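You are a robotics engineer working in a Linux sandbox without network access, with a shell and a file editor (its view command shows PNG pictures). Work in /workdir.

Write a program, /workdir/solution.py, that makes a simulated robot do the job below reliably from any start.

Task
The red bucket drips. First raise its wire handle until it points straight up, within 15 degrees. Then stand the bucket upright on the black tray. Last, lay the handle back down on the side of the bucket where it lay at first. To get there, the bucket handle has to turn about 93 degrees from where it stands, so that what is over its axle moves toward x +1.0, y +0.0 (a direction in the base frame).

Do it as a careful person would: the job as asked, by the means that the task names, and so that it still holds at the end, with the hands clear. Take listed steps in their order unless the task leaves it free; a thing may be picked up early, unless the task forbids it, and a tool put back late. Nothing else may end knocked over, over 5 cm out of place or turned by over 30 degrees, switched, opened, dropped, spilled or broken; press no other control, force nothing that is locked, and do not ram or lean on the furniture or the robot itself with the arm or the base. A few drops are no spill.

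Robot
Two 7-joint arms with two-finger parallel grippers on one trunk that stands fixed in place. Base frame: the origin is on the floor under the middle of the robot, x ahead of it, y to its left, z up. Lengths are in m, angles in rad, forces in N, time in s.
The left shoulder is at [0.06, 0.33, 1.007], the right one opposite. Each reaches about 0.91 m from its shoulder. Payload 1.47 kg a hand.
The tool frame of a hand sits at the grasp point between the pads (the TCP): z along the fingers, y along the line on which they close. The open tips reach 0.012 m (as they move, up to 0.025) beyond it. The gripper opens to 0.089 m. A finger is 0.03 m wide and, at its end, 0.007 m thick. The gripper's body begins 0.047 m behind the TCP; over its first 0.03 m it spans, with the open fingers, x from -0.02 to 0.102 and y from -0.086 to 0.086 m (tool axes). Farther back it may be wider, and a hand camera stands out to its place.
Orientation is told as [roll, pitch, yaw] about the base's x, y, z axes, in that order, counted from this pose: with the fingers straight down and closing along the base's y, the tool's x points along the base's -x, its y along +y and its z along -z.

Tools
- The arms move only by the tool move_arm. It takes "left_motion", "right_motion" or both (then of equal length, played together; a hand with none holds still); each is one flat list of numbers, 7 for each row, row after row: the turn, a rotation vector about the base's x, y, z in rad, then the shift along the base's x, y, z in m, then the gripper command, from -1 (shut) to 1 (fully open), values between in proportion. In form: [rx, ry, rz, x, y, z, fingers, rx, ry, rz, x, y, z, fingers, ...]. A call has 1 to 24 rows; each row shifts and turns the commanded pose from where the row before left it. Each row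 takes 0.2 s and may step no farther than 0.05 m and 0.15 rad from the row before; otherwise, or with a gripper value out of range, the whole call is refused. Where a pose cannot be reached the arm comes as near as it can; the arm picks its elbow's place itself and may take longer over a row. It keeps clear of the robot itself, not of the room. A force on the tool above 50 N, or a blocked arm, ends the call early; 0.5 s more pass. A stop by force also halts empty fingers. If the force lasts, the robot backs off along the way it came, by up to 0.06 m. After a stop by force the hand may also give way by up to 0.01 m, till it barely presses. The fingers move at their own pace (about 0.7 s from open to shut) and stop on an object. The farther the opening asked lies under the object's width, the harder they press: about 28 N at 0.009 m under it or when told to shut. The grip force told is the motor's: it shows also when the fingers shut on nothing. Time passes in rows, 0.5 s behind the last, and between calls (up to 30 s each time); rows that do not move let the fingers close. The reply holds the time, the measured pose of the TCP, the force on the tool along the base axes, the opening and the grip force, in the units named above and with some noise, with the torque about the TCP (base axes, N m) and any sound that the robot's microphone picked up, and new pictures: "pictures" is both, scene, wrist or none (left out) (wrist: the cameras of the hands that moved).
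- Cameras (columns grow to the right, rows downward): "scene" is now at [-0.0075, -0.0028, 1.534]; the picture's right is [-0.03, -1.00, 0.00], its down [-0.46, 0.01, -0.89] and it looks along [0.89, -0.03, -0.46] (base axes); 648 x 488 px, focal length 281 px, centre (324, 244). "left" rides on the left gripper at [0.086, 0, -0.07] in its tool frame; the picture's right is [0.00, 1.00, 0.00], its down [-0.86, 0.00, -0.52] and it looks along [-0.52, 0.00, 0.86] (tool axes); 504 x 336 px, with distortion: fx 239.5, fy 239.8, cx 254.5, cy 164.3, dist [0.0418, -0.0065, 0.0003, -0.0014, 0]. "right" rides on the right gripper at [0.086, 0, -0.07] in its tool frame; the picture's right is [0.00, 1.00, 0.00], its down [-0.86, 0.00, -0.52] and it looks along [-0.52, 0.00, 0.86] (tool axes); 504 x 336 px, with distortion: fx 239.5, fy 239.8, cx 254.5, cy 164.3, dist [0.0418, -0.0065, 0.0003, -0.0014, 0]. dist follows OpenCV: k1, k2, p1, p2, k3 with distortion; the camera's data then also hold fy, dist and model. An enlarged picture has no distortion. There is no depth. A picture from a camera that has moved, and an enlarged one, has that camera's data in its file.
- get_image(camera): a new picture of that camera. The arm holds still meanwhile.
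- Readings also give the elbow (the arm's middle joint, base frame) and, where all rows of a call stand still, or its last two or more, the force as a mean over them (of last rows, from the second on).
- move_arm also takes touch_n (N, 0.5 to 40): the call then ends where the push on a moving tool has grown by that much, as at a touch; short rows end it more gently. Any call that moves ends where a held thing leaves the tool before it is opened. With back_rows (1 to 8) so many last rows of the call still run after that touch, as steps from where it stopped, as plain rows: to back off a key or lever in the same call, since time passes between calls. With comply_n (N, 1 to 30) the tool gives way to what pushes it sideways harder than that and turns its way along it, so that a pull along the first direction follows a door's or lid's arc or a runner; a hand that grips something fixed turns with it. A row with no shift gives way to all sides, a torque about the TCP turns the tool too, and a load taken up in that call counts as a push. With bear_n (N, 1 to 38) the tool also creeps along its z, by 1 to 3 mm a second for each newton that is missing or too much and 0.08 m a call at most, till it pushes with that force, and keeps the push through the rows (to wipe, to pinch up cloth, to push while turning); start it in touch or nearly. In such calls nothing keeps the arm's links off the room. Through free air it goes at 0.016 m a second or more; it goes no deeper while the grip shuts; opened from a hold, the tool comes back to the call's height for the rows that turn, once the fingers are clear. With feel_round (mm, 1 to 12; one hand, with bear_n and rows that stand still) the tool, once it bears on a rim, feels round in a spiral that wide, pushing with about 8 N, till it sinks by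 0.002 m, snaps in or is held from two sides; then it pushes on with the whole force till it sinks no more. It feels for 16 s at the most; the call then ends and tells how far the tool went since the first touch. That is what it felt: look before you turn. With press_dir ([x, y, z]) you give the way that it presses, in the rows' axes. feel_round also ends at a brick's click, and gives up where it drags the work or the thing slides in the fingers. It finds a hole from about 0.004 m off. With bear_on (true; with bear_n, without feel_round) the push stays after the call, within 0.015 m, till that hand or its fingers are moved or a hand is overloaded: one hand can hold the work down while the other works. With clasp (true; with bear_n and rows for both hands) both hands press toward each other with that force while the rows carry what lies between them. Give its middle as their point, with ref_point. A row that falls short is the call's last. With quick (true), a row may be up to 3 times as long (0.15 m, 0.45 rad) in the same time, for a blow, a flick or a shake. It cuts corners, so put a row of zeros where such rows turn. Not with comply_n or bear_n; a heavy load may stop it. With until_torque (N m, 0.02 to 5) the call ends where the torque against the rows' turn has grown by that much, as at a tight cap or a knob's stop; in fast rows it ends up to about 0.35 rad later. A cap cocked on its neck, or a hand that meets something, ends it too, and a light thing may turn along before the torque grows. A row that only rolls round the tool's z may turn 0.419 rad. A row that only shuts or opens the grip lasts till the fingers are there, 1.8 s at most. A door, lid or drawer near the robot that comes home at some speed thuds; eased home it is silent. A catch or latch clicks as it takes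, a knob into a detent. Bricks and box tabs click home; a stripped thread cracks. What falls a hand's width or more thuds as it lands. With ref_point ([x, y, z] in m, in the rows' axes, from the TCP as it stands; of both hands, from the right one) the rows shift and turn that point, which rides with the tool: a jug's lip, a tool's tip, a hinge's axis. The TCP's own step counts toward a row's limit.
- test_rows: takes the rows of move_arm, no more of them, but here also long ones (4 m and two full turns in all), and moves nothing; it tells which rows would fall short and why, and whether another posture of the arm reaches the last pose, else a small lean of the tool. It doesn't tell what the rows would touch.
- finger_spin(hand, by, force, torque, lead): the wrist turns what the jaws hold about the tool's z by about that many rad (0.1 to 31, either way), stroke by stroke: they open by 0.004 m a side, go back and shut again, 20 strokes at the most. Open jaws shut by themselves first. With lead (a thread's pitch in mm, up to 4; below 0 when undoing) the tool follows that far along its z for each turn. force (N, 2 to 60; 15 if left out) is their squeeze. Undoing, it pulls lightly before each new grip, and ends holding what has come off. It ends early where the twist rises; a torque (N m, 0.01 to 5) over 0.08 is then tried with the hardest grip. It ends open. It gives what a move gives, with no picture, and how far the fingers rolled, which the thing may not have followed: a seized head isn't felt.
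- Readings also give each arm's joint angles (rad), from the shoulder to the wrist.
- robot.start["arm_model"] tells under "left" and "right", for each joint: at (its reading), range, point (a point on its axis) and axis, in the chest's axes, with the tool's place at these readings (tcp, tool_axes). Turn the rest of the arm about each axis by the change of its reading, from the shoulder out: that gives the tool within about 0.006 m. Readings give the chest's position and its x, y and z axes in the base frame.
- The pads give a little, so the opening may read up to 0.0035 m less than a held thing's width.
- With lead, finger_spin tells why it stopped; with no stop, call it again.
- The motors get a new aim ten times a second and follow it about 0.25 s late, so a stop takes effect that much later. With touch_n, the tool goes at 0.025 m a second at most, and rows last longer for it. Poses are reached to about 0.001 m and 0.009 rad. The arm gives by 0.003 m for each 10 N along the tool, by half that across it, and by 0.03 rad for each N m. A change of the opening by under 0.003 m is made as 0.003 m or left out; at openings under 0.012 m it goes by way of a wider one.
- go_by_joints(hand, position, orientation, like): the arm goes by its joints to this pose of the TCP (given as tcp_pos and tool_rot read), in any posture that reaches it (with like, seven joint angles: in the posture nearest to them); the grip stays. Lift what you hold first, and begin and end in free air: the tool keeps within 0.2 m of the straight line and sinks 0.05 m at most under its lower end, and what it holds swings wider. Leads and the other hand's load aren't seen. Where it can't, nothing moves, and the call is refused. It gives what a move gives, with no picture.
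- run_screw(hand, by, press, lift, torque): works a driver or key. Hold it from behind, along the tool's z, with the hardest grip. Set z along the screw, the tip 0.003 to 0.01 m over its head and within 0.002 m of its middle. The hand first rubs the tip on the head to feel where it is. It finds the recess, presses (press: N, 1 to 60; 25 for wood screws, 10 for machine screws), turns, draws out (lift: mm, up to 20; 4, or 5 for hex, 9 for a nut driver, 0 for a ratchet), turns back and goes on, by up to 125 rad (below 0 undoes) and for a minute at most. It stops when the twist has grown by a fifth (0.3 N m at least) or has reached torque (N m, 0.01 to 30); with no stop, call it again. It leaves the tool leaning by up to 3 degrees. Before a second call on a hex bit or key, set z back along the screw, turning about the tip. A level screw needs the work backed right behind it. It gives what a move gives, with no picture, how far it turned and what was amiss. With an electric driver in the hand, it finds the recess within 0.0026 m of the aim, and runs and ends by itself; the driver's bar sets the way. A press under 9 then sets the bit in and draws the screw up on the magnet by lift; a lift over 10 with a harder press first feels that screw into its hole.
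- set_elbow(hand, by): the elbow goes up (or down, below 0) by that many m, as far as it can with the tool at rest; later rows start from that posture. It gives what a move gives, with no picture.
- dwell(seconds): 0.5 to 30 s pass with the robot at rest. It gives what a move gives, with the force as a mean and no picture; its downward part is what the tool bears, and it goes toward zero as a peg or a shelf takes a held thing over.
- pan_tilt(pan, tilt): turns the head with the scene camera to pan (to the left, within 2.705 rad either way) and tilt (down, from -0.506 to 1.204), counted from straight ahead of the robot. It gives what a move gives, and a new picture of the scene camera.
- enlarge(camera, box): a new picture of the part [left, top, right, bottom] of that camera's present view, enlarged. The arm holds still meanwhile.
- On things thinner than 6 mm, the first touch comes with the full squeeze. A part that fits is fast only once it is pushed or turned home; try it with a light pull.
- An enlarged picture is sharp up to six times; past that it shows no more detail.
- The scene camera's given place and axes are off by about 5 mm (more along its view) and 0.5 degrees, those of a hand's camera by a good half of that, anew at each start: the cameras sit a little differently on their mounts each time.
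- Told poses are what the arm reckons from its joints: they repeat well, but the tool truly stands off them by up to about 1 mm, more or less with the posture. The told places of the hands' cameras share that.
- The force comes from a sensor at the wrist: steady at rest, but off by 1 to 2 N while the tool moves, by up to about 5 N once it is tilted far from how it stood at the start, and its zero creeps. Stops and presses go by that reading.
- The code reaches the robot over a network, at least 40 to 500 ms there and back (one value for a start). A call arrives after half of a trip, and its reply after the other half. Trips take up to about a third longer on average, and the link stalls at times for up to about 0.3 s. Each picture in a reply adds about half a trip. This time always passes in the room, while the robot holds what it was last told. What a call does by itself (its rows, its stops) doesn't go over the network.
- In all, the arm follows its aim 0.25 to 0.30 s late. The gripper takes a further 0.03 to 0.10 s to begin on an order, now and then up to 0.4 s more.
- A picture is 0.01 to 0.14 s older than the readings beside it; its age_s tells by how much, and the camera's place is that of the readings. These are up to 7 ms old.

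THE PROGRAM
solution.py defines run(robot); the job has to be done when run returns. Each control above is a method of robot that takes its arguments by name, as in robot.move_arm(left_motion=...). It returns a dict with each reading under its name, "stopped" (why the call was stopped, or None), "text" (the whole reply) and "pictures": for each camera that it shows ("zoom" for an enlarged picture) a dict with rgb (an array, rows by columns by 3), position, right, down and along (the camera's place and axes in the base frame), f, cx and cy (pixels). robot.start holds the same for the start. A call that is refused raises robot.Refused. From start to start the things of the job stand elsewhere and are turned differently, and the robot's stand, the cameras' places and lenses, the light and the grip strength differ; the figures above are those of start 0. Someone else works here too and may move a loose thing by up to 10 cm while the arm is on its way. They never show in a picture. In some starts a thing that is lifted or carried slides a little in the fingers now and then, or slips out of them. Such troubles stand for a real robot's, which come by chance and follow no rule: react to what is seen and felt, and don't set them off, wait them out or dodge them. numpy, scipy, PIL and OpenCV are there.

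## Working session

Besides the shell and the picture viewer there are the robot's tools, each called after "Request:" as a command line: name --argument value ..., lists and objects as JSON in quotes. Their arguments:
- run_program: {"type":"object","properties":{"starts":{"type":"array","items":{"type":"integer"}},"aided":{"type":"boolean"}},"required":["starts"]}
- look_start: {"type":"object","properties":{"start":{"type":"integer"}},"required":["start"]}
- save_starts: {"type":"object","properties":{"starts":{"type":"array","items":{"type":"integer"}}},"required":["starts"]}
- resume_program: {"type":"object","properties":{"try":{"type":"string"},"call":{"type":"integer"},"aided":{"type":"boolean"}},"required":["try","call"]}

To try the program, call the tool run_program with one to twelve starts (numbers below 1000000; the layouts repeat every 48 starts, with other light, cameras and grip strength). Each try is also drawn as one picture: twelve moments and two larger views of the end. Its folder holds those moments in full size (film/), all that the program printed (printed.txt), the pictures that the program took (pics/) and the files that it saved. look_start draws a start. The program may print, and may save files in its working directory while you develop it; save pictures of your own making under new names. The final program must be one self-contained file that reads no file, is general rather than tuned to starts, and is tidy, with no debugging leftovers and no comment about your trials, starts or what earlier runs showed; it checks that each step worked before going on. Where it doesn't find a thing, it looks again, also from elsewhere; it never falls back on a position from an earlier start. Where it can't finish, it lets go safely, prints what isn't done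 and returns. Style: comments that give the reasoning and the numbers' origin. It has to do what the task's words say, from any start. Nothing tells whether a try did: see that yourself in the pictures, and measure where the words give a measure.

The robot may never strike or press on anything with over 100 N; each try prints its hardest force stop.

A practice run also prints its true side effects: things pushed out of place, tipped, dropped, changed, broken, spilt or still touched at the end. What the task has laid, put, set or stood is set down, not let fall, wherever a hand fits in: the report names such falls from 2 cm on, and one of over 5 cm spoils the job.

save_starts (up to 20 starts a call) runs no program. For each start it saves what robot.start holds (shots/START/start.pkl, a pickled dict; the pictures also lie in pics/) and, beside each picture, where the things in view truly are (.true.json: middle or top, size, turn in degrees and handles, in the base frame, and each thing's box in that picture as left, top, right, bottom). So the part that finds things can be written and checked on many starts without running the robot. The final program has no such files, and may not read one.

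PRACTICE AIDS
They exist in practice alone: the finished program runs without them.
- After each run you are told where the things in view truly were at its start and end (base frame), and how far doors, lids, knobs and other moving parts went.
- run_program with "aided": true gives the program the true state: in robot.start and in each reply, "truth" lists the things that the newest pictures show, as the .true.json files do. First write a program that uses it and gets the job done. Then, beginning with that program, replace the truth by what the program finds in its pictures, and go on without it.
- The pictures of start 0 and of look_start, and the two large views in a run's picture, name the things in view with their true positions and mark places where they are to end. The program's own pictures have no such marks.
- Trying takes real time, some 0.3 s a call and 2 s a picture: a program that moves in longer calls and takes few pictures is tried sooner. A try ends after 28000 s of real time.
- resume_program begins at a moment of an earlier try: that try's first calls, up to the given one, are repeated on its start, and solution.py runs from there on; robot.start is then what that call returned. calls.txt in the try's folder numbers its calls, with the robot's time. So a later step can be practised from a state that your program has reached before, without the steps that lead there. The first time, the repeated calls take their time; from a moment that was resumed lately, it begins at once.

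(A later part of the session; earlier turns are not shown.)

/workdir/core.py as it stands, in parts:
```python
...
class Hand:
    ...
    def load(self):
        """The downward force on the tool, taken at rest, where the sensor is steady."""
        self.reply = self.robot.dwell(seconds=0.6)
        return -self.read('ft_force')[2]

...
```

```bash
cd /workdir && wc core.py wrap.py && cat core.py
```

```text
  778  4953 39179 core.py
   47   189  2673 wrap.py
  825  5142 41852 total
"""Raise the red bucket's handle, stand the bucket on the black tray, lay the handle down again.

Seeing: things are found by laying their known outlines over the pictures and moving them till
they sit on the colour edges. The head camera gives the overview, the hand cameras the last
millimetres.

Moving: a wall cupboard hangs just behind the raised handle, so the hands come in level, with one
finger above the handle's grip and one below. To swing the handle, the grip rests loosely on the
lower finger: the bucket is light, and a pinch would drag it along with every small error.

The arms make two trips: one raises the handle, the other carries the bucket and lays the handle
down. Before and after each, and after any setback, both hands are parked and a fresh look tells
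what is still to do. So a thing that was moved, or that slipped, is taken up where it now is.

Units are m, rad and N, in the base frame unless said otherwise.
"""
import cv2
import numpy as np
from scipy.spatial.transform import Rotation

rad = np.radians
UP = np.array([0.0, 0.0, 1.0])

# Sizes of the things, measured. Where they stand is always taken from the pictures.
COUNTER_Z = 0.948
TRAY_HEIGHT = 0.014
AXLE_HEIGHT = 0.245     # the handle's axle over the bucket's foot
HANDLE_RADIUS = 0.145   # from that axle to the middle of the white grip
GRIP_RADIUS = 0.0102
DOME_RADIUS = 0.105     # the lid of the bin at the back of the counter ...
DOME_HEIGHT = 0.231     # ... and its middle over the counter

# The handle's swing counts from straight up toward the robot, the side where it lies at first.
LYING = rad(93)         # from the task
STANDING = rad(15)      # the task's tolerance
UPRIGHT = rad(1.5)      # the hinge's friction holds about 6 degrees; err to the side within reach
OVER_RIM = rad(66)      # here the grip is 0.04 over the rim: room for the finger under it

FULL_OPENING = 0.0888
WIDE = 0.05             # 0.015 a side to come and go round the grip
SLACK = 0.03            # 0.005 a side: the grip can slide on the pads but not get away
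TIP_REACH = 0.024       # of the nearly shut fingertips beyond the TCP
CRADLE = rad(25)        # fingers tilted down so far can push the grip over the top of its arc

LIFT = TRAY_HEIGHT + 0.009  # just clear of the tray's rim, so that a slip is hardly a fall
WEIGHT = 4.3                # of the bucket

# A parked hand is higher than the raised handle, short of the counter and out of the head's view.
PARK_X, PARK_Z = 0.39, 1.38
REACH = 0.835  # what the arm's 0.91 leave on the level, with the grip 0.33 over the shoulder


class Setback(Exception):
    """A step cannot go on as planned; the hand withdraws and the robot looks afresh."""


def spin(x=0.0, y=0.0, z=0.0):
    """The rotation matrix of a rotation vector."""
    return cv2.Rodrigues(np.array([x, y, z], float))[0]


# ---------------------------------------------------------------------------------------------
# Shapes. A shape maps a state to convex parts, nearest first: (points, shade, spacing), where
# spacing is the distance between the marks at which the part's outline is tested.

def turned(profile, sides=48):
    """Points on a body of revolution about z, from its profile of (radius, z)."""
    angle = np.linspace(0, 2 * np.pi, sides, endpoint=False)
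    return np.vstack([np.column_stack([r * np.cos(angle), r * np.sin(angle), np.full(sides, z)])
                      for r, z in profile])


# The bucket, from the middle of its axle: x toward the spout, y along the axle.
LIP = np.vstack([turned([(0.1407, 0.010), (0.1365, 0.0205)]), [0.15, -0.01, 0.021], [0.15, 0.01, 0.021]])
WALL = turned([(0.1323, 0.010), (0.105, -0.243)])
GRIP = turned([(r, end * y) for r, y in ((GRIP_RADIUS, 0), (0.009, 0.041), (0.0043, 0.045))
               for end in (-1, 1)], 24)[:, [0, 2, 1]] + HANDLE_RADIUS * UP
# The tray, from the middle of its underside: 0.2 by 0.27, the corners rounded by 0.03.
TRAY = np.vstack([turned([(0.03, TRAY_HEIGHT), (0.027, 0)], 24) + [x, y, 0]
                  for x in (-0.07, 0.07) for y in (-0.105, 0.105)])
# The bin's lid, from its middle, and the corners of the tab on its front.
DOME = DOME_RADIUS * turned([(np.cos(a), np.sin(a)) for a in np.linspace(0, 1.5, 9)], 32)
TAB = np.array([[-0.124, -0.02, 0.011], [-0.124, 0.02, 0.011]])
# The ends of the fully open fingers, in the tool frame.
FINGERS = [np.array([[x, side * y, z] for x in (-0.0145, 0.0145) for y in (0.0444, 0.0519)
                     for z in (-0.034, 0.011)]) for side in (-1, 1)]


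class Bucket:
    """The bucket's pose. Its state is [x, y, z of the axle, yaw, roll, pitch, swing]."""

    def __init__(self, state):
        self.state = np.array(state, float)
        self.axle, (self.yaw, roll, pitch, self.swing) = self.state[:3], self.state[3:]
        self.axes = spin(roll, pitch) @ spin(z=self.yaw)
        self.tilt = np.hypot(roll, pitch)
        self.foot = self.beside(0, -AXLE_HEIGHT)
        # The swing at which the handle is vertical; not zero if the bucket leans.
        self.plumb = np.arctan2(-self.axes[2, 0], self.axes[2, 2])

    def beside(self, out, up):
        """The point so far out on the robot's side of the axle, and so far up."""
        return self.axle + self.axes @ [-out, 0, up]

    def grip(self, swing=None):
        swing = self.swing if swing is None else swing
        return self.beside(HANDLE_RADIUS * np.sin(swing), HANDLE_RADIUS * np.cos(swing))

    def swung(self, swing):
        return Bucket(np.r_[self.state[:6], swing])

    def shifted(self, by):
        return Bucket(np.r_[self.axle + by, self.state[3:]])


def grip_shape(state):
    bucket = Bucket(state)
    return [(bucket.axle + GRIP @ (bucket.axes @ spin(y=-bucket.swing)).T, 'white', 0.003)]


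def body_shape(state):
    bucket = Bucket(state)
    return [(bucket.axle + part @ bucket.axes.T, 'red', 0.01) for part in (LIP, WALL)]


def bucket_shape(state):
    return grip_shape(state) + body_shape(state)


def tray_shape(state):
    """The state is [x, y, z, yaw]; at yaw 0 a long side faces the robot."""
    return [(state[:3] + TRAY @ spin(z=state[3]).T, 'black', 0.007)]


def dome_shape(state):
    return [(state + DOME, 'black', 0.01)]


# ---------------------------------------------------------------------------------------------
# Seeing

class View:
    """A picture, freed of distortion, as maps of how much a pixel has each shade."""

    def __init__(self, picture, offset=(0, 0, 0), afar=False):
        self.axes = np.array([picture[name] for name in ('right', 'down', 'along')])
        self.position = picture['position'] + np.array(offset) @ self.axes
        self.focal = np.array([picture['f'], picture.get('fy', picture['f'])])
        self.centre = np.array([picture['cx'], picture['cy']])
        rgb = np.asarray(picture['rgb'])
        self.size = rgb.shape[1::-1]
        if picture.get('dist') is not None:
            lens = np.diag([*self.focal, 1.0])
            lens[:2, 2] = self.centre
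            maps = cv2.initUndistortRectifyMap(lens, np.array(picture['dist'], float), None, lens,
                                               self.size, cv2.CV_32FC1)
            rgb = cv2.remap(rgb, *maps, cv2.INTER_LINEAR, borderMode=cv2.BORDER_REPLICATE)
        colour = cv2.GaussianBlur(rgb.astype(np.float32), (0, 0), 0.7)
        r, g, b = colour.transpose(2, 0, 1)
        most, least = colour.max(2), colour.min(2)

        def ramps(*values):  # not thresholds: only where a map drops counts, so the light may differ
            return np.clip(values, 0, 1).prod(0)

        self.shades = {
            'red': ramps(1.5 * (r - np.maximum(g, b)) / (r + 10)),
            'white': (b / 200) ** 2 * ramps(1 - 2.5 * (np.maximum(r, g) - b) / (most + 10)),  # not beige
            'black': ramps(1.3 - r / 130, 1 + 3 * (b - r) / (b + r + 10)),  # dark and not brown
            'finger': ramps(1.5 - most / 60),
        }
        # From near, the grip's shaded side has to count too, so add whatever is grey and not dark.
        # From afar that would merge the grip with the pale wall.
        if not afar:
            self.shades['white'] += 2 * ramps(least / 120, 1 - 2.5 * (most - least) / (most + 10))

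    def depth(self, points):
        return (points - self.position) @ self.axes[2]

    def scale(self, points):
        """Pixels to the metre at these points."""
        return self.focal[0] / np.maximum(self.depth(points), 0.01)

    def project(self, points):
        local = (points - self.position) @ self.axes.T
        return self.centre + self.focal * local[..., :2] / np.maximum(local[..., 2:], 0.01)

    def shade(self, name, pixels):
        """The map's values at a 2D array of pixels; NaN where hidden or out of the picture."""
        pixels = pixels.astype(np.float32)
        return cv2.remap(self.shades[name], pixels[..., 0], pixels[..., 1], cv2.INTER_LINEAR,
                         borderValue=np.nan)

    def hide(self, parts):
        """Blank out what stands in front, so that its edges aren't taken for another thing's."""
        mask = np.zeros(self.size[::-1], np.uint8)
        for points, _, _ in parts:
            cv2.fillConvexPoly(mask, cv2.convexHull(self.project(points).round().astype(np.int32)), 1)
        for shade in self.shades.values():
            shade[mask > 0] = np.nan


class Outline:
    """Evenly spaced marks round a convex part as the view sees it, with their outward normals."""

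    def __init__(self, view, points, spacing):
        pixels = view.project(points)
        corners = cv2.convexHull(pixels.astype(np.float32), returnPoints=False)[:, 0]
        following = np.roll(corners, -1)
        sides = pixels[following] - pixels[corners]
        self.corners = pixels[corners]
        self.outward = sides[:, ::-1] * [1, -1] / np.linalg.norm(sides, axis=1)[:, None]
        run = np.r_[0, np.linalg.norm(points[following] - points[corners], axis=1).cumsum()]
        at = np.interp(np.arange(0, run[-1] - 1e-6, spacing), run, np.arange(len(run)))
        side = at.astype(int)
        self.ends = np.column_stack([corners[side], following[side]])
        self.share, self.normals = (at - side)[:, None], self.outward[side]

    def marks(self, points):
        """The marks on the part, whose points may have moved a little since."""
        return points[self.ends[:, 0]] * (1 - self.share) + points[self.ends[:, 1]] * self.share

    def keep(self, which):
        self.ends, self.share, self.normals = self.ends[which], self.share[which], self.normals[which]

    def covers(self, pixels):
        """Which pixels lie inside, or within the two pixels that an edge is blurred by."""
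        return (pixels @ self.outward.T - (self.corners * self.outward).sum(1)).max(1) < 2


def outlines(view, parts):
    """The parts' outlines, less the marks behind a nearer part or against one of like shade."""
    lines = [Outline(view, points, spacing) for points, _, spacing in parts]
    for k, (points, shade, _) in enumerate(parts):
        for j, other in enumerate(lines):
            if j < k or (j > k and parts[j][1] == shade):
                lines[k].keep(~other.covers(view.project(lines[k].marks(points))))
    return lines


def contrast(view, shape, state, step, shifts=np.zeros((1, 3))):
    """For each shift of the shape, how much more of its shade lies a step inside its outline than
    outside. It is a mean over the marks in view, so a half hidden thing can win; 30 marks of no
    contrast are counted in, so that a mere sliver can't."""
    parts, drops = shape(state), [np.zeros((len(shifts), 30))]
    for line, (points, shade, _) in zip(outlines(view, parts), parts):
        marks = line.marks(points)
        if len(marks):
            pixels = view.project(marks + shifts[:, None])
            across = step * view.scale(marks)[:, None] * line.normals
            drops.append(view.shade(shade, pixels - across) - view.shade(shade, pixels + across))
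    return np.nanmean(np.hstack(drops), axis=1)


def search(view, shape, guesses, spread, step):
    """The state of most contrast among the guesses and their level shifts by up to spread."""
    ticks = np.arange(-spread, spread + step / 2, step)
    shifts = np.array([(x, y, 0) for x in ticks for y in ticks])
    scores = np.array([contrast(view, shape, guess, step, shifts) for guess in guesses])
    guess, shift = np.unravel_index(scores.argmax(), scores.shape)
    return np.r_[guesses[guess][:3] + shifts[shift], guesses[guess][3:]]


def edges(view, marks, normals, shade, reach):
    """Look along each mark's normal for the place where the shade drops most, the nearer the
    better. Gives its offset in pixels, the drop, the pixels searched and if the mark is in view."""
    if not len(marks):
        return np.zeros((4, 0))
    steps = np.linspace(-1, 1, 41)
    span = np.maximum(reach * view.scale(marks), 5)
    offsets = span[:, None] * steps
    profile = view.shade(shade, view.project(marks)[:, None] + offsets[..., None] * normals[:, None])
    kernel = np.array([[1, 2, 3, 3, 2, 1, 0, -1, -2, -3, -3, -2, -1]], np.float32) / 12
    drop = cv2.filter2D(profile, -1, kernel, borderType=cv2.BORDER_REPLICATE)
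    in_view, drop = np.isfinite(drop[:, len(steps) // 2]), np.nan_to_num(drop)
    best = np.arange(len(marks)), np.argmax(drop * (1 - 0.5 * steps ** 2), axis=1)
    return np.array([offsets[best], drop[best], span, in_view])


def fit(view, shape, guess, leeway, reaches):
    """Move the shape onto the edges, sought within ever shorter reaches. leeway tells how far off
    each number of the guess may be, so what the picture doesn't show stays as guessed.
    Gives the state and, for each part, the share of its marks in view that lie on an edge."""
    state, leeway = np.array(guess, float), np.array(leeway)
    for reach in reaches:
        parts = shape(state)
        lines = outlines(view, parts)
        seen = [edges(view, line.marks(points), line.normals, shade, reach)
                for line, (points, shade, _) in zip(lines, parts)]
        offset, drop, span, _ = np.hstack(seen)

        def along_normals(trial):
            return np.hstack([(view.project(line.marks(part[0])) * line.normals).sum(1)
                              for line, part in zip(lines, shape(trial))])

        now = along_normals(state)
        slopes = np.column_stack([along_normals(state + 1e-3 * step) - now for step in np.diag(leeway)]) / 1e-3
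        change = np.zeros(len(state))
        # Least squares in which faint edges, and more and more those that disagree, count little.
        for tolerance in (0.6, 0.4, 0.25, 0.25):
            miss = (offset - slopes @ change) / (tolerance * span)
            weight = (np.clip(drop / 0.3, 0, 1) / (1 + miss ** 2) / (0.5 * span)) ** 2
            change = np.linalg.solve(slopes.T @ (slopes * weight[:, None]) + np.eye(len(state)),
                                     slopes.T @ (weight * offset) + (guess - state) / leeway)
< truncated lines 308-481 >
...  like=[-1.5, 0.31, 2.29, 0.74, -0.44, 2.57, -1.14])
        except self.robot.Refused:
            print(f'The {self.name} arm keeps its first posture, with less reach.')
        self.aim = self.pose()

    def lower_elbow(self, z):
        """Left to itself the elbow creeps up till hand and forearm are in line, where the wrist
        has to flip. Bring it down to this height; the tool stays where it is."""
        if self.read('elbow')[2] > z + 0.01:
            self.reply = self.robot.set_elbow(hand=self.name, by=float(z - self.read('elbow')[2]))

    def overhead(self, pose):
        """The pose at the parking height, and no nearer to the robot than when parked. By way of
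        it the wrist passes in front of the shoulder; over it, the elbow would swing round."""
        return np.array([max(pose[0][0], PARK_X), pose[0][1], PARK_Z]), pose[1]

    def park(self):
        self.move(self.free_pose(PARK_X, 0.42, PARK_Z, 0, rad(25)), step=0.04, turn=0.12)
        self.lower_elbow(0.97)  # just under the shoulder, and still short of the second joint's limit

    def back_out(self, bucket):
        """Draw the open fingers off the handle and rise to the parking height."""
        self.shift(-0.035 * self.aim[1][:, 2], step=0.012)
        if self.aim[0][2] > bucket.axle[2] + 0.05:
            # Should the handle tip after the lower finger, it slides off within this way.
            self.shift(-0.1 * bucket.axes[:, 0], step=0.02)
        else:
            self.shift(0.08 * UP)
        self.move(self.overhead(self.aim))

    def at(self, bucket, point, ahead, above=0.0, pitch=0.0, skew=0.0):
        """The pose that has the point so far ahead of the TCP and so far above it, the fingers
        turned by skew from square to the axle, then tilted down about the axle by pitch."""
        frame = bucket.axes @ spin(y=pitch) @ spin(z=skew)
        return point - frame @ [ahead, 0, above], frame @ self.level

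    def cradling(self, bucket, start, end):
        """Poses 5 degrees apart along the handle's arc, with the grip resting on the lower pad."""
        return [self.at(bucket, bucket.grip(swing), 0.005, GRIP_RADIUS - SLACK / 2, CRADLE)
                for swing in np.linspace(start, end, int(abs(end - start) / rad(5)) + 2)]

    def past_rim(self, bucket):
        """Poses from under the lying grip to over the rim. The lower fingertip keeps 0.143 from
        the bucket's axis, between the rim (0.139) and where the grip would drop off it (0.149),
        and the fingers tilt down only once it is as high as the rim."""
        return [self.at(bucket, bucket.beside(0.143, up), TIP_REACH, -SLACK / 2, rad(pitch))
                for up, pitch in ((-0.023, 0), (0, 0), (0.016, 10), (0.031, 20))]

    def look(self, expected):
        """The bucket as the hand camera sees it, if it is about as expected."""
        leeway = [0.01, 0.01, 0.006, 0.05, 0.015, 0.015, 0.01 if expected.swing == LYING else 0.05]
        state, (grip, *body) = fit(self.camera.view(), bucket_shape, expected.state, leeway,
                                   (0.025, *NEAR_REACHES, 0.003))
        bucket = Bucket(state)
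        # The fingers hide part of the outlines, and the head camera may be 0.015 off.
        if min(grip, max(body)) < 0.45 or np.linalg.norm(bucket.grip() - expected.grip()) > 0.03:
            raise Setback('the bucket or its handle is not where it should be')
        return bucket


# ---------------------------------------------------------------------------------------------
# The job

STEPS = ('raise the handle', 'stand the bucket on the tray', 'lay the handle down')


def stands_on(bucket, tray):
    """If the bucket is upright with its middle well inside the tray. Its foot is a little wider
    than the tray, so it stands level on both rims or leans by 3 degrees on one."""
    across, along, _ = (bucket.foot - tray[:3]) @ spin(z=tray[3])
    return abs(across) < 0.05 and abs(along) < 0.06 and bucket.tilt < rad(7)


def spot_on(tray, bucket, dome):
    """Where on the tray the bucket should go. 0.003 short of the middle it sits level on both rims.
    But the bin may stand so close behind that the bucket would push its lid or the tab on it:
    then make room, rather along the tray than across it, where the bucket comes to lean."""
    offsets = np.array([(x, y, 0) for x in (-0.003, -0.022) for y in np.linspace(-0.025, 0.025, 11)])
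    spots = tray[:3] + offsets @ spin(z=tray[3]).T
    cost = np.linalg.norm(offsets * [1, 0.2, 0], axis=1)
    if dome is not None:
        axles = spots[:, None] + (TRAY_HEIGHT + AXLE_HEIGHT) * UP - dome
        lip_to_lid = np.linalg.norm(axles + LIP @ spin(z=bucket.yaw).T, axis=2).min(1) - DOME_RADIUS
        wall_to_tab = np.linalg.norm(axles - TAB, axis=2).min(1) - 0.132  # the wall's radius there
        cost -= 3 * np.minimum(np.minimum(lip_to_lid, wall_to_tab), 0)
    return spots[cost.argmin()]


class Job:
    # The head's (pan, tilt): first on the middle of the counter, then to either side.
    GAZES = ((0.05, 0.55), (0.45, 0.7), (-0.35, 0.7))

    def __init__(self, robot):
        self.robot = robot
        self.head = Camera(robot, 'scene')
        self.left, self.right = Hand(robot, 'left'), Hand(robot, 'right')
        self.yaw, self.tray, self.dome = 0.0, None, None  # as last seen
        self.left_to_do = STEPS

    def with_head(self, find):
        """What find makes of the head camera, from another gaze if need be."""
        for pan, tilt in self.GAZES:
            self.robot.pan_tilt(pan=pan, tilt=tilt)
            try:
                return find(self.head)
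            except Setback as setback:
                reason = setback
        raise reason

    def survey(self):
        """Find the things with the head, or else with a hand held out toward the counter's edge.
        Gives the bucket."""
        def find(camera):
            bucket = camera.find_bucket(self.yaw)
            placed = self.tray is not None and stands_on(bucket, self.tray)
            self.tray = camera.find_tray(bucket, TRAY_HEIGHT if placed else 0, self.tray)
            self.yaw = bucket.yaw
            if self.dome is None:
                self.dome = camera.find_dome(bucket, self.tray)
            return bucket

        try:
            return self.with_head(find)
        except Setback as setback:
            reason = setback
        for hand in (self.left, self.right):
            hand.move(hand.free_pose(0.33, 0.2, 1.42, rad(25), rad(60)))
            try:
                return find(hand.camera)
            except Setback as setback:
                reason = setback
            finally:
                hand.park()
        raise reason

    def raise_handle(self, hand, bucket):
        """Lift the grip on the lower finger, first past the rim and then along its arc."""
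        bucket = bucket.swung(LYING)
        hand.opening = SLACK
        hand.move(hand.overhead(hand.at(bucket, bucket.grip(), 0.09)))
        for distance in (0.09, 0.05):  # the first leaves room for the head camera's error
            hand.move(hand.at(bucket, bucket.grip(), distance))
            bucket = hand.look(bucket).swung(LYING)
        hand.move(*hand.past_rim(bucket), hand.cradling(bucket, OVER_RIM, 0)[0], step=0.006, turn=0.05)
        bucket = hand.look(bucket.swung(OVER_RIM))
        # Near the top 0.001 of height makes a degree, so do the last few degrees by sight.
        nearly = bucket.plumb + rad(6)
        hand.move(*hand.cradling(bucket, OVER_RIM, nearly), step=0.015)
        bucket = hand.look(bucket.swung(nearly))
        turn = spin(*bucket.axes[:, 1] * (bucket.swing - bucket.plumb - UPRIGHT))
        place, axes = hand.aim
        hand.move((bucket.axle + turn @ (place - bucket.axle), turn @ axes), step=0.004)

    def carry_and_lay(self, hand, bucket):
        """Stand the bucket on the tray and go straight on to lay the handle down: over a bucket
        on the tray's narrow rims, a handle left alone might creep and fall to the far side."""
        bucket = self.carry(hand, bucket, self.travel_to_tray)
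        seen = self.find_at_tray(TRAY_HEIGHT)
        if not stands_on(seen, self.tray):
            raise Setback('the bucket has not come to stand on the tray')
        print('The bucket stands on the tray.')
        self.left_to_do = STEPS[2:]
        # Only the head sees how the bucket leans; the hand knows better where it is.
        bucket = hand.look(Bucket(np.r_[bucket.state[:4], seen.state[4:6], seen.plumb + UPRIGHT]))
        hand.jaws(SLACK)
        self.lay_handle(hand, bucket)

    def bring_within_reach(self, hand, bucket):
        """Carry the bucket a quarter of the way to the tray, for the other hand to go on from."""
        way = (self.tray[:3] - bucket.axle) * [0.25, 0.25, 0]
        self.carry(hand, bucket, lambda hand, _: hand.shift(way, step=0.018))

    def carry(self, hand, bucket, travel):
        """Lift the bucket by its raised handle, travel with it and set it down, still holding on.
        Gives the bucket where it should be by then."""
        # To reach across, the fingers point away from the shoulder, as far as the pads still
        # cover the grip. They tilt up a little, so that a slipping grip rolls inward, not out.
        x, y = bucket.axle[:2] - hand.shoulder
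        stance = dict(pitch=rad(-5), skew=np.clip(np.arctan2(y, x) - bucket.yaw, rad(-35), rad(35)))
        hand.opening = WIDE
        hand.move(hand.at(bucket, bucket.grip(), 0.08, **stance))
        hand.lower_elbow(COUNTER_Z + 0.15)
        bucket = hand.look(bucket)
        hand.move(hand.at(bucket, bucket.grip(), 0.005, **stance), step=0.012)
        hand.jaws(0)
        if not hand.holding():
            raise Setback('the fingers did not close on the grip')
        taken_at = hand.aim[0]
        try:
            hand.shift(LIFT * UP, step=0.005)
            travel(hand, hand.look(bucket.shifted(LIFT * UP)))
        finally:
            if hand.holding():
                self.set_down(hand, taken_at[2])
        return bucket.shifted(hand.aim[0] - taken_at)

    def travel_to_tray(self, hand, bucket):
        # Keep 0.03 nearer to the robot than either end, clear of the things at the back.
        way = spot_on(self.tray, bucket, self.dome) - bucket.axle
        lane = min(way[0], 0) - 0.03
        place, axes = hand.aim
        hand.move(*[(place + [lane, share * way[1], 0], axes) for share in (0.1, 1)], step=0.018)
        # The rest goes by sight: the tray may have been moved, or the grip have slid.
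        for _ in range(4):
            seen = self.find_at_tray(LIFT)
            way = (spot_on(self.tray, bucket, self.dome) - seen.axle) * [1, 1, 0]
            hand.shift(way, step=0.008)
            if np.linalg.norm(way) < 0.02:  # too short a shift to have gone wrong
                break

    def find_at_tray(self, lifted):
        """Find the held bucket, which is given back, and the tray as it lies now. Both are taken
        from the same camera, so that its error cancels."""
        def find(camera):
            bucket, _ = camera.find_body()
            self.tray = camera.find_tray(bucket, lifted, self.tray)
            return bucket

        return self.with_head(find)

    def set_down(self, hand, counter_level):
        """Lower the bucket till most of its weight is off the hand, at most to the counter.
        The arm yields 0.0015 for 10 N across the tool, which sets the size of the steps."""
        load = hand.load()
        hand.shift(-0.005 * UP, step=0.003)
        while hand.load() > load - 0.7 * WEIGHT and hand.aim[0][2] > counter_level:
            hand.shift(-0.0015 * UP)

    def reach_and_lay(self, hand, bucket):
        """For a bucket that a setback has left on the tray with its handle up."""
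        hand.opening = WIDE
        hand.move(hand.at(bucket, bucket.grip(), 0.07, pitch=CRADLE))
        self.lay_handle(hand, hand.look(bucket))

    def lay_handle(self, hand, bucket):
        # Tilted down, the upper fingertip reaches behind the grip. Drawn straight back, it tips
        # the handle over its balance and onto the lower pad, which is at 18 degrees.
        hand.move(hand.at(bucket, bucket.grip(), 0.003, 0.001, CRADLE), step=0.012)
        hand.jaws(SLACK)
        bucket = hand.look(bucket)
        tipped, *arc = hand.cradling(bucket, bucket.plumb + rad(18), OVER_RIM)
        hand.move(tipped, step=0.006)
        hand.move(*arc, step=0.015)
        bucket = hand.look(bucket.swung(OVER_RIM))
        hand.move(*hand.past_rim(bucket)[:0:-1], step=0.006, turn=0.05)
        # The lower finger sinks away as the jaws open, and leaves the handle on its stop.
        hand.opening = WIDE
        hand.move(hand.at(bucket, bucket.grip(LYING), 0.022), step=0.004)

    def withdraw(self, hand, bucket):
        """Let go and park. Each part is tried even if the one before was cut short."""
        for part in (lambda: hand.jaws(WIDE), lambda: hand.back_out(bucket), hand.park):
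            try:
                part()
            except Setback as setback:
                print(f'While letting go, {setback}.')

    def next_trip(self, bucket):
        """The trip that is due and the hand for it, or None if all is done."""
        nearer = self.left if bucket.axle[1] > 0 else self.right
        standing, placed = abs(bucket.swing - bucket.plumb) < STANDING, stands_on(bucket, self.tray)
        print(f'The handle is at {np.degrees(bucket.swing):.0f} degrees; the bucket leans by '
              f'{np.degrees(bucket.tilt):.0f} and is {"on" if placed else "off"} the tray.')
        if not standing and not placed:
            self.left_to_do = STEPS
            return self.raise_handle, nearer
        if not placed:
            self.left_to_do = STEPS[1:]
            hand = self.left if self.tray[1] > 0 else self.right
            if np.linalg.norm(bucket.axle[:2] - hand.shoulder) > REACH:
                return self.bring_within_reach, nearer
            return self.carry_and_lay, hand
        self.left_to_do = STEPS[2:]
        return (self.reach_and_lay, nearer) if standing else None

    def do(self):
        """Tells if the job got done. A Setback out of here leaves both hands free."""
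        for hand in (self.left, self.right):
            hand.unfold()
            hand.park()
        for _ in range(10):  # two trips and the last look, and the rest for setbacks
            bucket = self.survey()
            due = self.next_trip(bucket)
            if due is None:
                return True
            trip, hand = due
            try:
                trip(hand, bucket)
            except Setback as setback:
                print(f'Setback: {setback}.')
            self.withdraw(hand, bucket)
        return False


def run(robot):
    job = Job(robot)
    try:
        done = job.do()
    except Setback as setback:
        print(f'Setback: {setback}.')
        done = False
    print('Done.' if done else f'Not done: {", ".join(job.left_to_do)}.')
```

```bash
cd /workdir && cat wrap.py && ls
```

```text
# ======== development wrapper ========
import pickle as _pk, sys as _sys, traceback as _tb
_LOG=[]; _T={}; _out=[]
def _tp(*a): _out.append(' '.join(str(k) for k in a))
np.set_printoptions(precision=1,suppress=True,linewidth=250)
def _true():
    if 'bucket' not in _T or 'bucket handle' not in _T: return None
    h,b=_T['bucket handle'],_T['bucket']; C=np.array(h['pivot']); c=np.array(b['centre'])
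    up=C-c; up/=np.linalg.norm(up)
    if b['tilt']==0: up=UP
    return np.r_[C,rad(b['yaw']+90),-up[1],up[0],rad(h['now'])]
def _where():
    return '/'.join(f.name for f in _tb.extract_stack()[:-2] if f.name in('raise_handle','carry_and_lay','take_grip','lay_handle','withdraw','survey','set_down','look','find_at_tray','unfold','park','straighten','back_out','find_body','find_bucket','find_tray','find_dome'))
class _Proxy:
    def __init__(s,r): s._r=r; s.start=r.start; s.Refused=r.Refused; s._note('start',r.start)
    def _note(s,name,o):
        for t in o.get('truth',[]) or []: _T[t['name']]=t
        w=_where(); _LOG.append((name,w,dict(o),dict(_T)))
        if name in('move_arm','go_by_joints','dwell','set_elbow'):
            n=s._hand
            _tp(f"#{len(_LOG)-1} {o['time_s']:.1f} {w} {name[:4]} {n[0]} tcp",np.array(o[n+'_tcp_pos'])*1000,'F',np.array(o[n+'_ft_force']),'op',round(o[n+'_opening']*1000,1),'q',np.round(o[n+'_joint angles'],2).tolist(),'el',np.round(o[n+'_elbow'],2).tolist(),o['stopped'] or '')
    def __getattr__(s,name):
        f=getattr(s._r,name)
        def call(**k):
            if name=='move_arm': s._hand='left' if 'left_motion' in k else 'right'
            if name in('go_by_joints','set_elbow'): s._hand=k['hand']
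            o=f(**k); s._note(name,o); return o
        return call
_fit=fit
def fit(view,shape,guess,leeway,reaches):
    st,m=_fit(view,shape,guess,leeway,reaches); t=_true(); U=np.r_[[1000]*3,[57.3]*4]
    line=f'   fit#{len(_LOG)-1} {_where()} {shape.__name__} {st*U[:len(st)]} m {np.round(m,2).tolist()}'
    if t is not None and len(st)==7 and reaches is not FAR_REACHES:
        line+=f' err {(st-t)*U} griperr {(Bucket(st).grip()-Bucket(t).grip())*1000} true swing {t[6]*57.3:.1f}'
        if 'serving tray' in _T:
            tr=_T['serving tray']; d=(Bucket(t).foot-tr['centre'])@spin(z=rad(tr['yaw']+90))
            if np.linalg.norm(d)<.12: line+=f' foot {d[:2]*1000} tilt {_T["bucket"]["tilt"]}'
    if reaches is not FAR_REACHES or len(st)==3: _tp(line)
    return st,m
_run=run
def run(robot):
    try: _run(_Proxy(robot))
    except Exception: print(_tb.format_exc()[-900:])
    finally:
        open('trace.txt','w').write('\n'.join(_out)+'\n'); _pk.dump(_LOG,open('log.pkl','wb'))
aided1.py
binm.py
cal.py
cal2.py
cal3.py
calib.pkl
calib.py
cat.py
core.py
core_v1.py
core_v2.py
core_v3.py
emu.py
f2.py
f3.py
fake.py
fing.py
fing2.py
fitik.py
flip.py
flip2.py
flip3.py
flip4.py
flip5.py
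gap.py
geo.py
kin.py
lib0.py
logs.py
m1.py
m2.py
mont.py
motion.py
ov.py
pics
plan1.py
plan2.py
plan3.py
plan4.py
plan5.py
plan6.py
plan7.py
plan8.py
post.py
post2.py
runs
shots
solution.py
start0
t_black.py
t_dome.py
t_fail.py
t_false.py
t_hand.py
t_l.py
t_lean.py
t_off.py
t_off2.py
t_search.py
t_surv.py
t_tray.py
t_tray2.py
t_zb.py
tab.py
tri.py
v
vis.py
vis2.py
vt.py
vt2.py
vv.py
wrap.py
```

```bash
cd /workdir && sed -n 305,485p core.py
```

```text
    # A few marks alone prove nothing, so count at least 15.
    return state, [np.sum((abs(offset) < 0.4 * span) & (drop > 0.12) & (in_view > 0)) / max(in_view.sum(), 15)
                   for offset, drop, span, in_view in seen]


# Squares of 0.2 that cover the counter as far as the arms reach.
PATCHES = [(x, y) for x in (0.52, 0.72) for y in (-0.4, -0.2, 0, 0.2, 0.4, 0.6)]
FAR_REACHES = (0.03, 0.02, 0.015)           # for a whole picture, some 0.003 to the pixel
NEAR_REACHES = (0.015, 0.01, 0.006, 0.004)  # for an enlarged one


class Camera:
    def __init__(self, robot, name, offset=(0, 0, 0)):
        self.robot, self.name, self.offset = robot, name, offset

    def view(self):
        return View(self.robot.get_image(camera=self.name)['pictures'][self.name], self.offset)

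    def close_up(self, view, point):
        """An enlarged view of 0.27 round the point: the bucket fits in with its handle raised."""
        half = 0.27 * view.scale(point) * np.array([4 / 3, 1])
        box = np.clip(view.project(point) + [-half, half], 0, view.size).astype(int)
        if np.any(box[1] - box[0] < 40):
            raise Setback(f'the place is outside the picture of the {self.name} camera')
        reply = self.robot.enlarge(camera=self.name, box=box.ravel().tolist())
        return View(reply['pictures']['zoom'], self.offset, afar=True)

    def find_body(self):
        """The bucket without regard to its handle, and the enlarged view of it."""
        view = self.view()
        height = COUNTER_Z + AXLE_HEIGHT + LIFT / 2  # midway between standing and carried
        leeway = [0.03, 0.03, 0.015, 0.01, 0.03, 0.03, 0.01]
        state = search(view, body_shape, [np.r_[patch, height, 0, 0, 0, 0] for patch in PATCHES], 0.1, 0.01)
        state, _ = fit(view, body_shape, state, leeway, FAR_REACHES)
        view = self.close_up(view, state[:3] - 0.04 * UP)
        state, (_, wall) = fit(view, body_shape, state, leeway, NEAR_REACHES)
        if wall < 0.6:
            raise Setback('no upright red bucket is in sight')
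        return Bucket(state), view

    def find_bucket(self, last_yaw):
        """The bucket with its handle, which can only stay lying or nearly upright. The body is
        round, so the yaw comes from the grip as well. A raised grip hardly shows it, so there the
        fit starts from the yaw last seen."""
        body, view = self.find_body()
        lying = [(rad(yaw), LYING) for yaw in range(-48, 49, 4)]
        raised = [(last_yaw, rad(swing)) for swing in range(-10, 11, 2)]
        guesses = [np.r_[body.axle, yaw, body.state[4:6], swing] for yaw, swing in lying + raised]
        state = search(view, grip_shape, guesses, 0, 0.006)
        leeway = [0.01, 0.01, 0.01, 0.1, 0.03, 0.03, 0.1 if abs(state[6]) < STANDING else 0.01]
        state, (grip, _, _) = fit(view, bucket_shape, state, leeway, NEAR_REACHES[1:])
        if grip < 0.55:
            raise Setback("the handle's white grip is not in sight")
        return Bucket(state)

    def find_tray(self, bucket, lifted, last_seen):
        """The tray's state. The counter is taken to lie so far under the bucket as that is lifted,
        so the camera's error is the same for both. Where the bucket covers the tray, a corner may
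        be all that shows among other dark things, so several places are fitted and compared."""
        counter_z = bucket.foot[2] - lifted
        view = self.view()
        view.hide(body_shape(bucket.state))
        leeway = [0.03, 0.03, 0.001, 0.2]
        guesses = [search(view, tray_shape, [np.r_[patch, counter_z, rad(yaw)] for yaw in range(-75, 91, 15)],
                          0.1, 0.01) for patch in PATCHES]
        if last_seen is not None:
            guesses.append(np.r_[last_seen[:2], counter_z, last_seen[3]])
        state = max((fit(view, tray_shape, guess, leeway, FAR_REACHES)[0] for guess in guesses),
                    key=lambda state: contrast(view, tray_shape, state, 0.006)[0])
        view = self.close_up(view, state[:3])
        view.hide(body_shape(bucket.state))
        state, (match,) = fit(view, tray_shape, state, leeway, NEAR_REACHES[:3])
        if match < 0.65:
            raise Setback('the black tray is not in sight')
        return state

    def find_dome(self, bucket, tray):
        """The middle of the bin's lid, or None if none shows behind the tray."""
        view = self.view()
        view.hide(body_shape(bucket.state))
        guesses = [tray[:3] + [x, y, DOME_HEIGHT] for x in (0.2, 0.4) for y in (-0.2, 0, 0.2)]
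        state = search(view, dome_shape, guesses, 0.1, 0.01)
        view = self.close_up(view, state)
        view.hide(body_shape(bucket.state))
        state, (match,) = fit(view, dome_shape, state, [0.03, 0.03, 0.008], (0.02, *NEAR_REACHES[:2]))
        return state if match > 0.5 else None


def mount_error(picture):
    """How far a hand camera truly sits from its told place, in its own axes. That is some 0.003,
    too much to get a fingertip between grip and rim; the open fingers in its picture show it."""
    view = View(picture)
    # The camera's axes and place in the tool frame, from the robot's description.
    tool_axes = view.axes.T @ [[0, 1, 0], [-0.856, 0, -0.517], [-0.517, 0, 0.856]]
    tcp = view.position - tool_axes @ [0.0863, 0, -0.0702]

    def fingers(offset):
        return [(tcp + finger @ tool_axes.T - offset @ view.axes, 'finger', 0.001) for finger in FINGERS]

    offset, match = fit(view, fingers, np.zeros(3), [0.003, 0.003, 0.004], (0.012, 0.008, 0.005, 0.003, 0.002, 0.002))
    return offset if min(match) > 0.3 else np.zeros(3)


# ---------------------------------------------------------------------------------------------
# Moving. A pose is (place of the TCP, matrix of the tool's axes).

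DOWNWARD = np.diag([-1.0, 1.0, -1.0])  # the tool's axes at roll, pitch and yaw zero


class Hand:
    def __init__(self, robot, name):
        self.robot, self.name = robot, name
        self.side = 1 if name == 'left' else -1
        self.shoulder = np.array([0.06, self.side * 0.33])  # seen from above
        self.camera = Camera(robot, name, mount_error(robot.start['pictures'][name]))
        # Fingers ahead and one over the other, the camera on the side toward the robot's middle.
        self.level = np.array([[0, 0, 1], [-self.side, 0, 0], [0, -self.side, 0]])
        self.reply, self.opening = robot.start, FULL_OPENING
        self.aim = self.pose()  # rows count from the commanded pose, so keep track of it

    def read(self, what):
        return np.array(self.reply[f'{self.name}_{what}'])

    def pose(self):
        return self.read('tcp_pos'), Rotation.from_euler('xyz', self.read('tool_rot')).as_matrix() @ DOWNWARD

    def holding(self):
        return abs(self.read('opening') - 2 * GRIP_RADIUS) < 0.006

    def load(self):
        """The downward force on the tool, taken at rest, where the sensor is steady."""
        self.reply = self.robot.dwell(seconds=0.6)
        return -self.read('ft_force')[2]

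    def move(self, *poses, step=0.03, turn=0.1):
        """Go through the poses in straight lines, by at most step and turn in a row of 0.2 s."""
        rows = []
        for goal, goal_axes in poses:
            shift, twist = goal - self.aim[0], Rotation.from_matrix(goal_axes @ self.aim[1].T).as_rotvec()
            count = int(np.ceil(max(np.linalg.norm(shift) / step, np.linalg.norm(twist) / turn, 1)))
            rows += [np.r_[twist / count, shift / count, 2 * self.opening / FULL_OPENING - 1]] * count
            self.aim = goal, goal_axes
        for first in range(0, len(rows), 24):
            motion = np.concatenate(rows[first:first + 24]).tolist()
            self.reply = self.robot.move_arm(**{f'{self.name}_motion': motion}, pictures='none')
            if self.reply['stopped']:
                self.aim = self.pose()
                raise Setback(f'the {self.name} arm was stopped: {self.reply["stopped"]}')
        if np.linalg.norm(self.pose()[0] - self.aim[0]) > 0.008:
            self.aim = self.pose()
            raise Setback(f'the {self.name} hand fell short of its goal')

    def shift(self, by, **pace):
        self.move((self.aim[0] + by, self.aim[1]), **pace)

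    def jaws(self, opening):
        self.opening = opening
        self.move(self.aim)

    def free_pose(self, x, y, z, pitch, inward):
        """A pose on this hand's side, the fingers tilted down by pitch and turned inward."""
        return np.array([x, self.side * y, z]), spin(z=-self.side * inward) @ spin(y=pitch) @ self.level

    def unfold(self):
        """The arm starts with its shoulder so turned that the first joint reaches its limit before
        the elbow points ahead. Give the first and third joints half a turn each, at a pose with
        the upper arm nearly vertical, where the tool hardly moves by that."""
        self.move(self.free_pose(0.3, 0.33, 1.375, rad(90), 0), step=0.04, turn=0.14)
        orientation = Rotation.from_matrix(self.aim[1] @ DOWNWARD).as_euler('xyz')
        try:
            self.reply = self.robot.go_by_joints(hand=self.name, position=self.aim[0].tolist(),
                                                 orientation=orientation.tolist(),
                                                 like=[-1.5, 0.31, 2.29, 0.74, -0.44, 2.57, -1.14])
        except self.robot.Refused:
            print(f'The {self.name} arm keeps its first posture, with less reach.')
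        self.aim = self.pose()

    def lower_elbow(self, z):
        """Left to itself the elbow creeps up till hand and forearm are in line, where the wrist
        has to flip. Bring it down to this height; the tool stays where it is."""
        if self.read('elbow')[2] > z + 0.01:
```

```bash
cd /workdir && cp core.py core_v4.py && sed -i "s/'take_grip'/'carry','travel_to_tray','bring_within_reach','reach_and_lay'/" wrap.py && (cat core.py wrap.py; echo "REACH=0.72") > solution.py && cat fake.py | head -60; cat logs.py; ls runs | tail -3; python3 - <<'E'
import json,glob,numpy as np
for n in range(48):
    fs=glob.glob(f'shots/{n}/**/*scene*.true.json',recursive=True)
    if not fs: continue
    t=json.load(open(fs[0]))
    t=t if isinstance(t,list) else t.get('things',t)
    d={k['name']:k for k in t}
    try:
        b=np.array(d['bucket']['centre']); tr=np.array(d['serving tray']['centre'])
        s=np.array([.06,.33*np.sign(tr[1])])
        print(n,b[:2].round(2),tr[:2].round(2),round(np.linalg.norm(b[:2]-s),3))
    except Exception as e: print(n,e)
E
```

```text
"""Kinematic dry run of core.py's motions (no vision)."""
import importlib,sys,json,numpy as np
from kin import L,Rr,Rot,S
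from emu import track
import core
from core import *
np.set_printoptions(precision=2,suppress=True,linewidth=220)
PAR=np.array([-0.0527, -0.1221, 0.527, 0.0934, 0.1106, -0.2363, -0.3551, 0.0173, 0.1818, 0.2577])
def step(A,q,p0,R0,p1,R1,par=PAR):
    mid=A.rng.mean(1); half=np.diff(A.rng,axis=1)[:,0]/2; W=np.exp(par[:7]); rv=Rot.from_matrix(R1@R0.T).as_rotvec()
    sc=min(1,max(np.linalg.norm(p1-p0)/.04,np.linalg.norm(rv)/.12))
    for k in(.5,1):
        p=p0+(p1-p0)*k; R=Rot.from_rotvec(rv*k).as_matrix()@R0
        for it in range(4):
            pp,RR,P,Ax=A.fk(q,True); e=np.r_[p-pp,0.3*Rot.from_matrix(R@RR.T).as_rotvec()]
            J=np.vstack([np.cross(Ax,pp-P).T,0.3*Ax.T]); u=(q-mid)/half
            g=(-par[7]*u-par[8]*np.sign(u)*np.maximum(par[9]-(half-abs(q-mid)),0))*(it==0)*NULL(sc)
            Jp=(J/W).T@np.linalg.inv((J/W)@J.T+1e-5*np.eye(6)); d=g+Jp@(e-J@g)
            q=np.clip(q+d*min(1,.3/(abs(d).max()+1e-9)),A.rng[:,0],A.rng[:,1])
        if np.linalg.norm(e)>1e-3: q,_=A.ik(p,R,q,n=10,margin=0)
    return q,np.linalg.norm(A.fk(q)[0]-p1)
NULL=lambda sc:sc
class Fake:
    Refused=RuntimeError
    def __init__(s):
        s.A={'left':L,'right':Rr}; s.q={n:np.array(S[f'{n}_joint angles']) for n in s.A}
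        s.cmd={n:s.A[n].fk(s.q[n]) for n in s.A}; s.op={n:.0888 for n in s.A}; s.rec=[]; s.tag=''; s.f=0
        s.start=s.reply(); s.start['pictures']={'left':None,'right':None}
    def reply(s):
        o={'stopped':None}
        for n,A in s.A.items():
            p,R,P,_=A.fk(s.q[n],True)
            o.update({n+'_tcp_pos':p,n+'_tool_rot':Rot.from_matrix(R@DOWNWARD).as_euler('xyz'),n+'_opening':s.op[n],n+'_ft_force':[0,0,s.f],n+'_elbow':P[3],n+'_joint angles':s.q[n]})
        return o
    def note(s,n,e):
        A=s.A[n]; q=s.q[n]; p,R,P,Ax=A.fk(q,True)
        J=np.vstack([np.cross(Ax,p-P).T,0.3*Ax.T])
        s.rec.append(dict(tag=s.tag,n=n,q=q.copy(),e=e,p=p,el=P[3],wr=P[4],sv=np.linalg.svd(J)[1][-1],lim=np.minimum(q-A.rng[:,0],A.rng[:,1]-q)))
    def move_arm(s,pictures=None,**k):
        (key,m),=k.items(); n=key.split('_')[0]
        for r in np.reshape(m,(-1,7)):
            p,R=s.cmd[n]; s.cmd[n]=p+r[3:6],Rot.from_rotvec(r[:3]).as_matrix()@R
            s.q[n],e=step(s.A[n],s.q[n],p,R,*s.cmd[n]); s.note(n,e)
            s.op[n]=max((r[6]+1)/2*.0888,.0203)
        return s.reply()
    def dwell(s,seconds): s.f+=.7; return s.reply()
    def go_by_joints(s,hand,position,orientation,like):
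        s.q[hand],e=s.A[hand].ik(*s.cmd[hand],np.array([-1.45,0.34,2.31,0.74,-0.48,2.58,-1.1])); return s.reply()
    def pan_tilt(s,**k): pass
    def set_elbow(s,hand,by):
        A=s.A[hand]; q=s.q[hand]; z=A.fk(q,True)[2][3][2]+by
        for _ in range(200):
            pp,RR,P,Ax=A.fk(q,True)
            if abs(P[3][2]-z)<.002: break
            v=np.linalg.svd(np.vstack([np.cross(Ax,pp-P).T,0.3*Ax.T]))[2][-1]*.01
            if (A.fk(q+v,True)[2][3][2]-P[3][2])*(z-P[3][2])<0: v=-v
            q,e=A.ik(*s.cmd[hand],q+v)
        s.q[hand]=q; return s.reply()
core.mount_error=lambda p:np.zeros(3)
core.Hand.look=lambda s,e:e
import pickle,glob,numpy as np,cv2
def load(run): return pickle.load(open(f'/workdir/runs/{run}/log.pkl','rb'))
def pic(o): 
    p=o['pictures']; return p.get('zoom') or list(p.values())[0]
def montage(ims,n,out,sc=1):
    ims=[cv2.resize(i,None,fx=sc,fy=sc,interpolation=cv2.INTER_AREA if sc<1 else cv2.INTER_CUBIC) for i in ims]
    H=max(i.shape[0] for i in ims);W=max(i.shape[1] for i in ims)
    ims=[np.pad(i,((0,H-i.shape[0]),(0,W-i.shape[1]),(0,0))) for i in ims]
    while len(ims)%n: ims.append(ims[0]*0)
    cv2.imwrite(out,np.vstack([np.hstack(ims[k:k+n]) for k in range(0,len(ims),n)])[:,:,::-1])
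def label(im,t):
    im=np.ascontiguousarray(im).copy(); cv2.putText(im,t,(4,16),0,.55,(0,255,255),2); return im
021_start1018
021_start1028
021_start1044
0 [ 0.64 -0.13] [0.66 0.16] 0.745
1 [ 0.68 -0.15] [0.68 0.19] 0.784
2 [ 0.68 -0.15] [0.66 0.27] 0.784
3 [ 0.63 -0.2 ] [0.61 0.23] 0.778
4 [ 0.68 -0.1 ] [0.66 0.26] 0.755
5 [ 0.63 -0.2 ] [0.62 0.16] 0.778
6 [ 0.68 -0.15] [0.66 0.28] 0.784
7 [ 0.63 -0.2 ] [0.62 0.18] 0.778
8 [ 0.63 -0.15] [0.62 0.17] 0.745
9 [ 0.63 -0.15] [0.64 0.15] 0.745
10 [ 0.53 -0.15] [0.52 0.16] 0.672
11 [ 0.63 -0.15] [0.6  0.18] 0.745
12 [ 0.68 -0.1 ] [0.64 0.19] 0.755
13 [ 0.68 -0.2 ] [0.64 0.12] 0.816
14 [ 0.63 -0.1 ] [0.59 0.22] 0.714
15 [ 0.63 -0.2 ] [0.6  0.13] 0.778
16 [ 0.63 -0.1 ] [0.61 0.26] 0.714
17 [ 0.63 -0.09] [0.59 0.32] 0.704
18 [ 0.63 -0.15] [0.6  0.21] 0.745
19 [ 0.62 -0.16] [0.66 0.16] 0.739
20 [ 0.63 -0.15] [0.63 0.31] 0.745
21 [ 0.63 -0.1 ] [0.6  0.28] 0.714
22 [ 0.68 -0.15] [0.66 0.23] 0.784
23 [ 0.62 -0.11] [0.62 0.21] 0.711
24 [ 0.68 -0.15] [0.66 0.26] 0.784
25 [ 0.68 -0.1 ] [0.64 0.27] 0.755
26 [ 0.68 -0.1 ] [0.67 0.35] 0.755
27 [ 0.68 -0.2 ] [0.64 0.1 ] 0.816
28 [ 0.68 -0.2 ] [0.65 0.25] 0.816
29 [ 0.63 -0.09] [0.66 0.22] 0.709
30 [ 0.68 -0.1 ] [0.68 0.2 ] 0.755
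31 [ 0.63 -0.1 ] [0.61 0.32] 0.714
32 [ 0.68 -0.15] [0.67 0.25] 0.784
33 [ 0.68 -0.15] [0.64 0.2 ] 0.784
34 [ 0.63 -0.2 ] [0.6  0.11] 0.778
35 [ 0.68 -0.2 ] [0.67 0.19] 0.816
36 [ 0.69 -0.2 ] [0.71 0.12] 0.824
37 [ 0.58 -0.1 ] [0.58 0.25] 0.675
38 [ 0.63 -0.1 ] [0.6  0.27] 0.714
39 [ 0.68 -0.15] [0.65 0.21] 0.784
40 [ 0.63 -0.2 ] [0.6  0.16] 0.778
41 [ 0.68 -0.2 ] [0.68 0.18] 0.816
42 [ 0.68 -0.2 ] [0.65 0.2 ] 0.816
43 [ 0.68 -0.15] [0.67 0.28] 0.784
44 [ 0.68 -0.15] [0.66 0.16] 0.784
45 [ 0.63 -0.15] [0.63 0.23] 0.745
46 [ 0.63 -0.2 ] [0.62 0.22] 0.778
47 [ 0.63 -0.2 ] [0.59 0.13] 0.778
```

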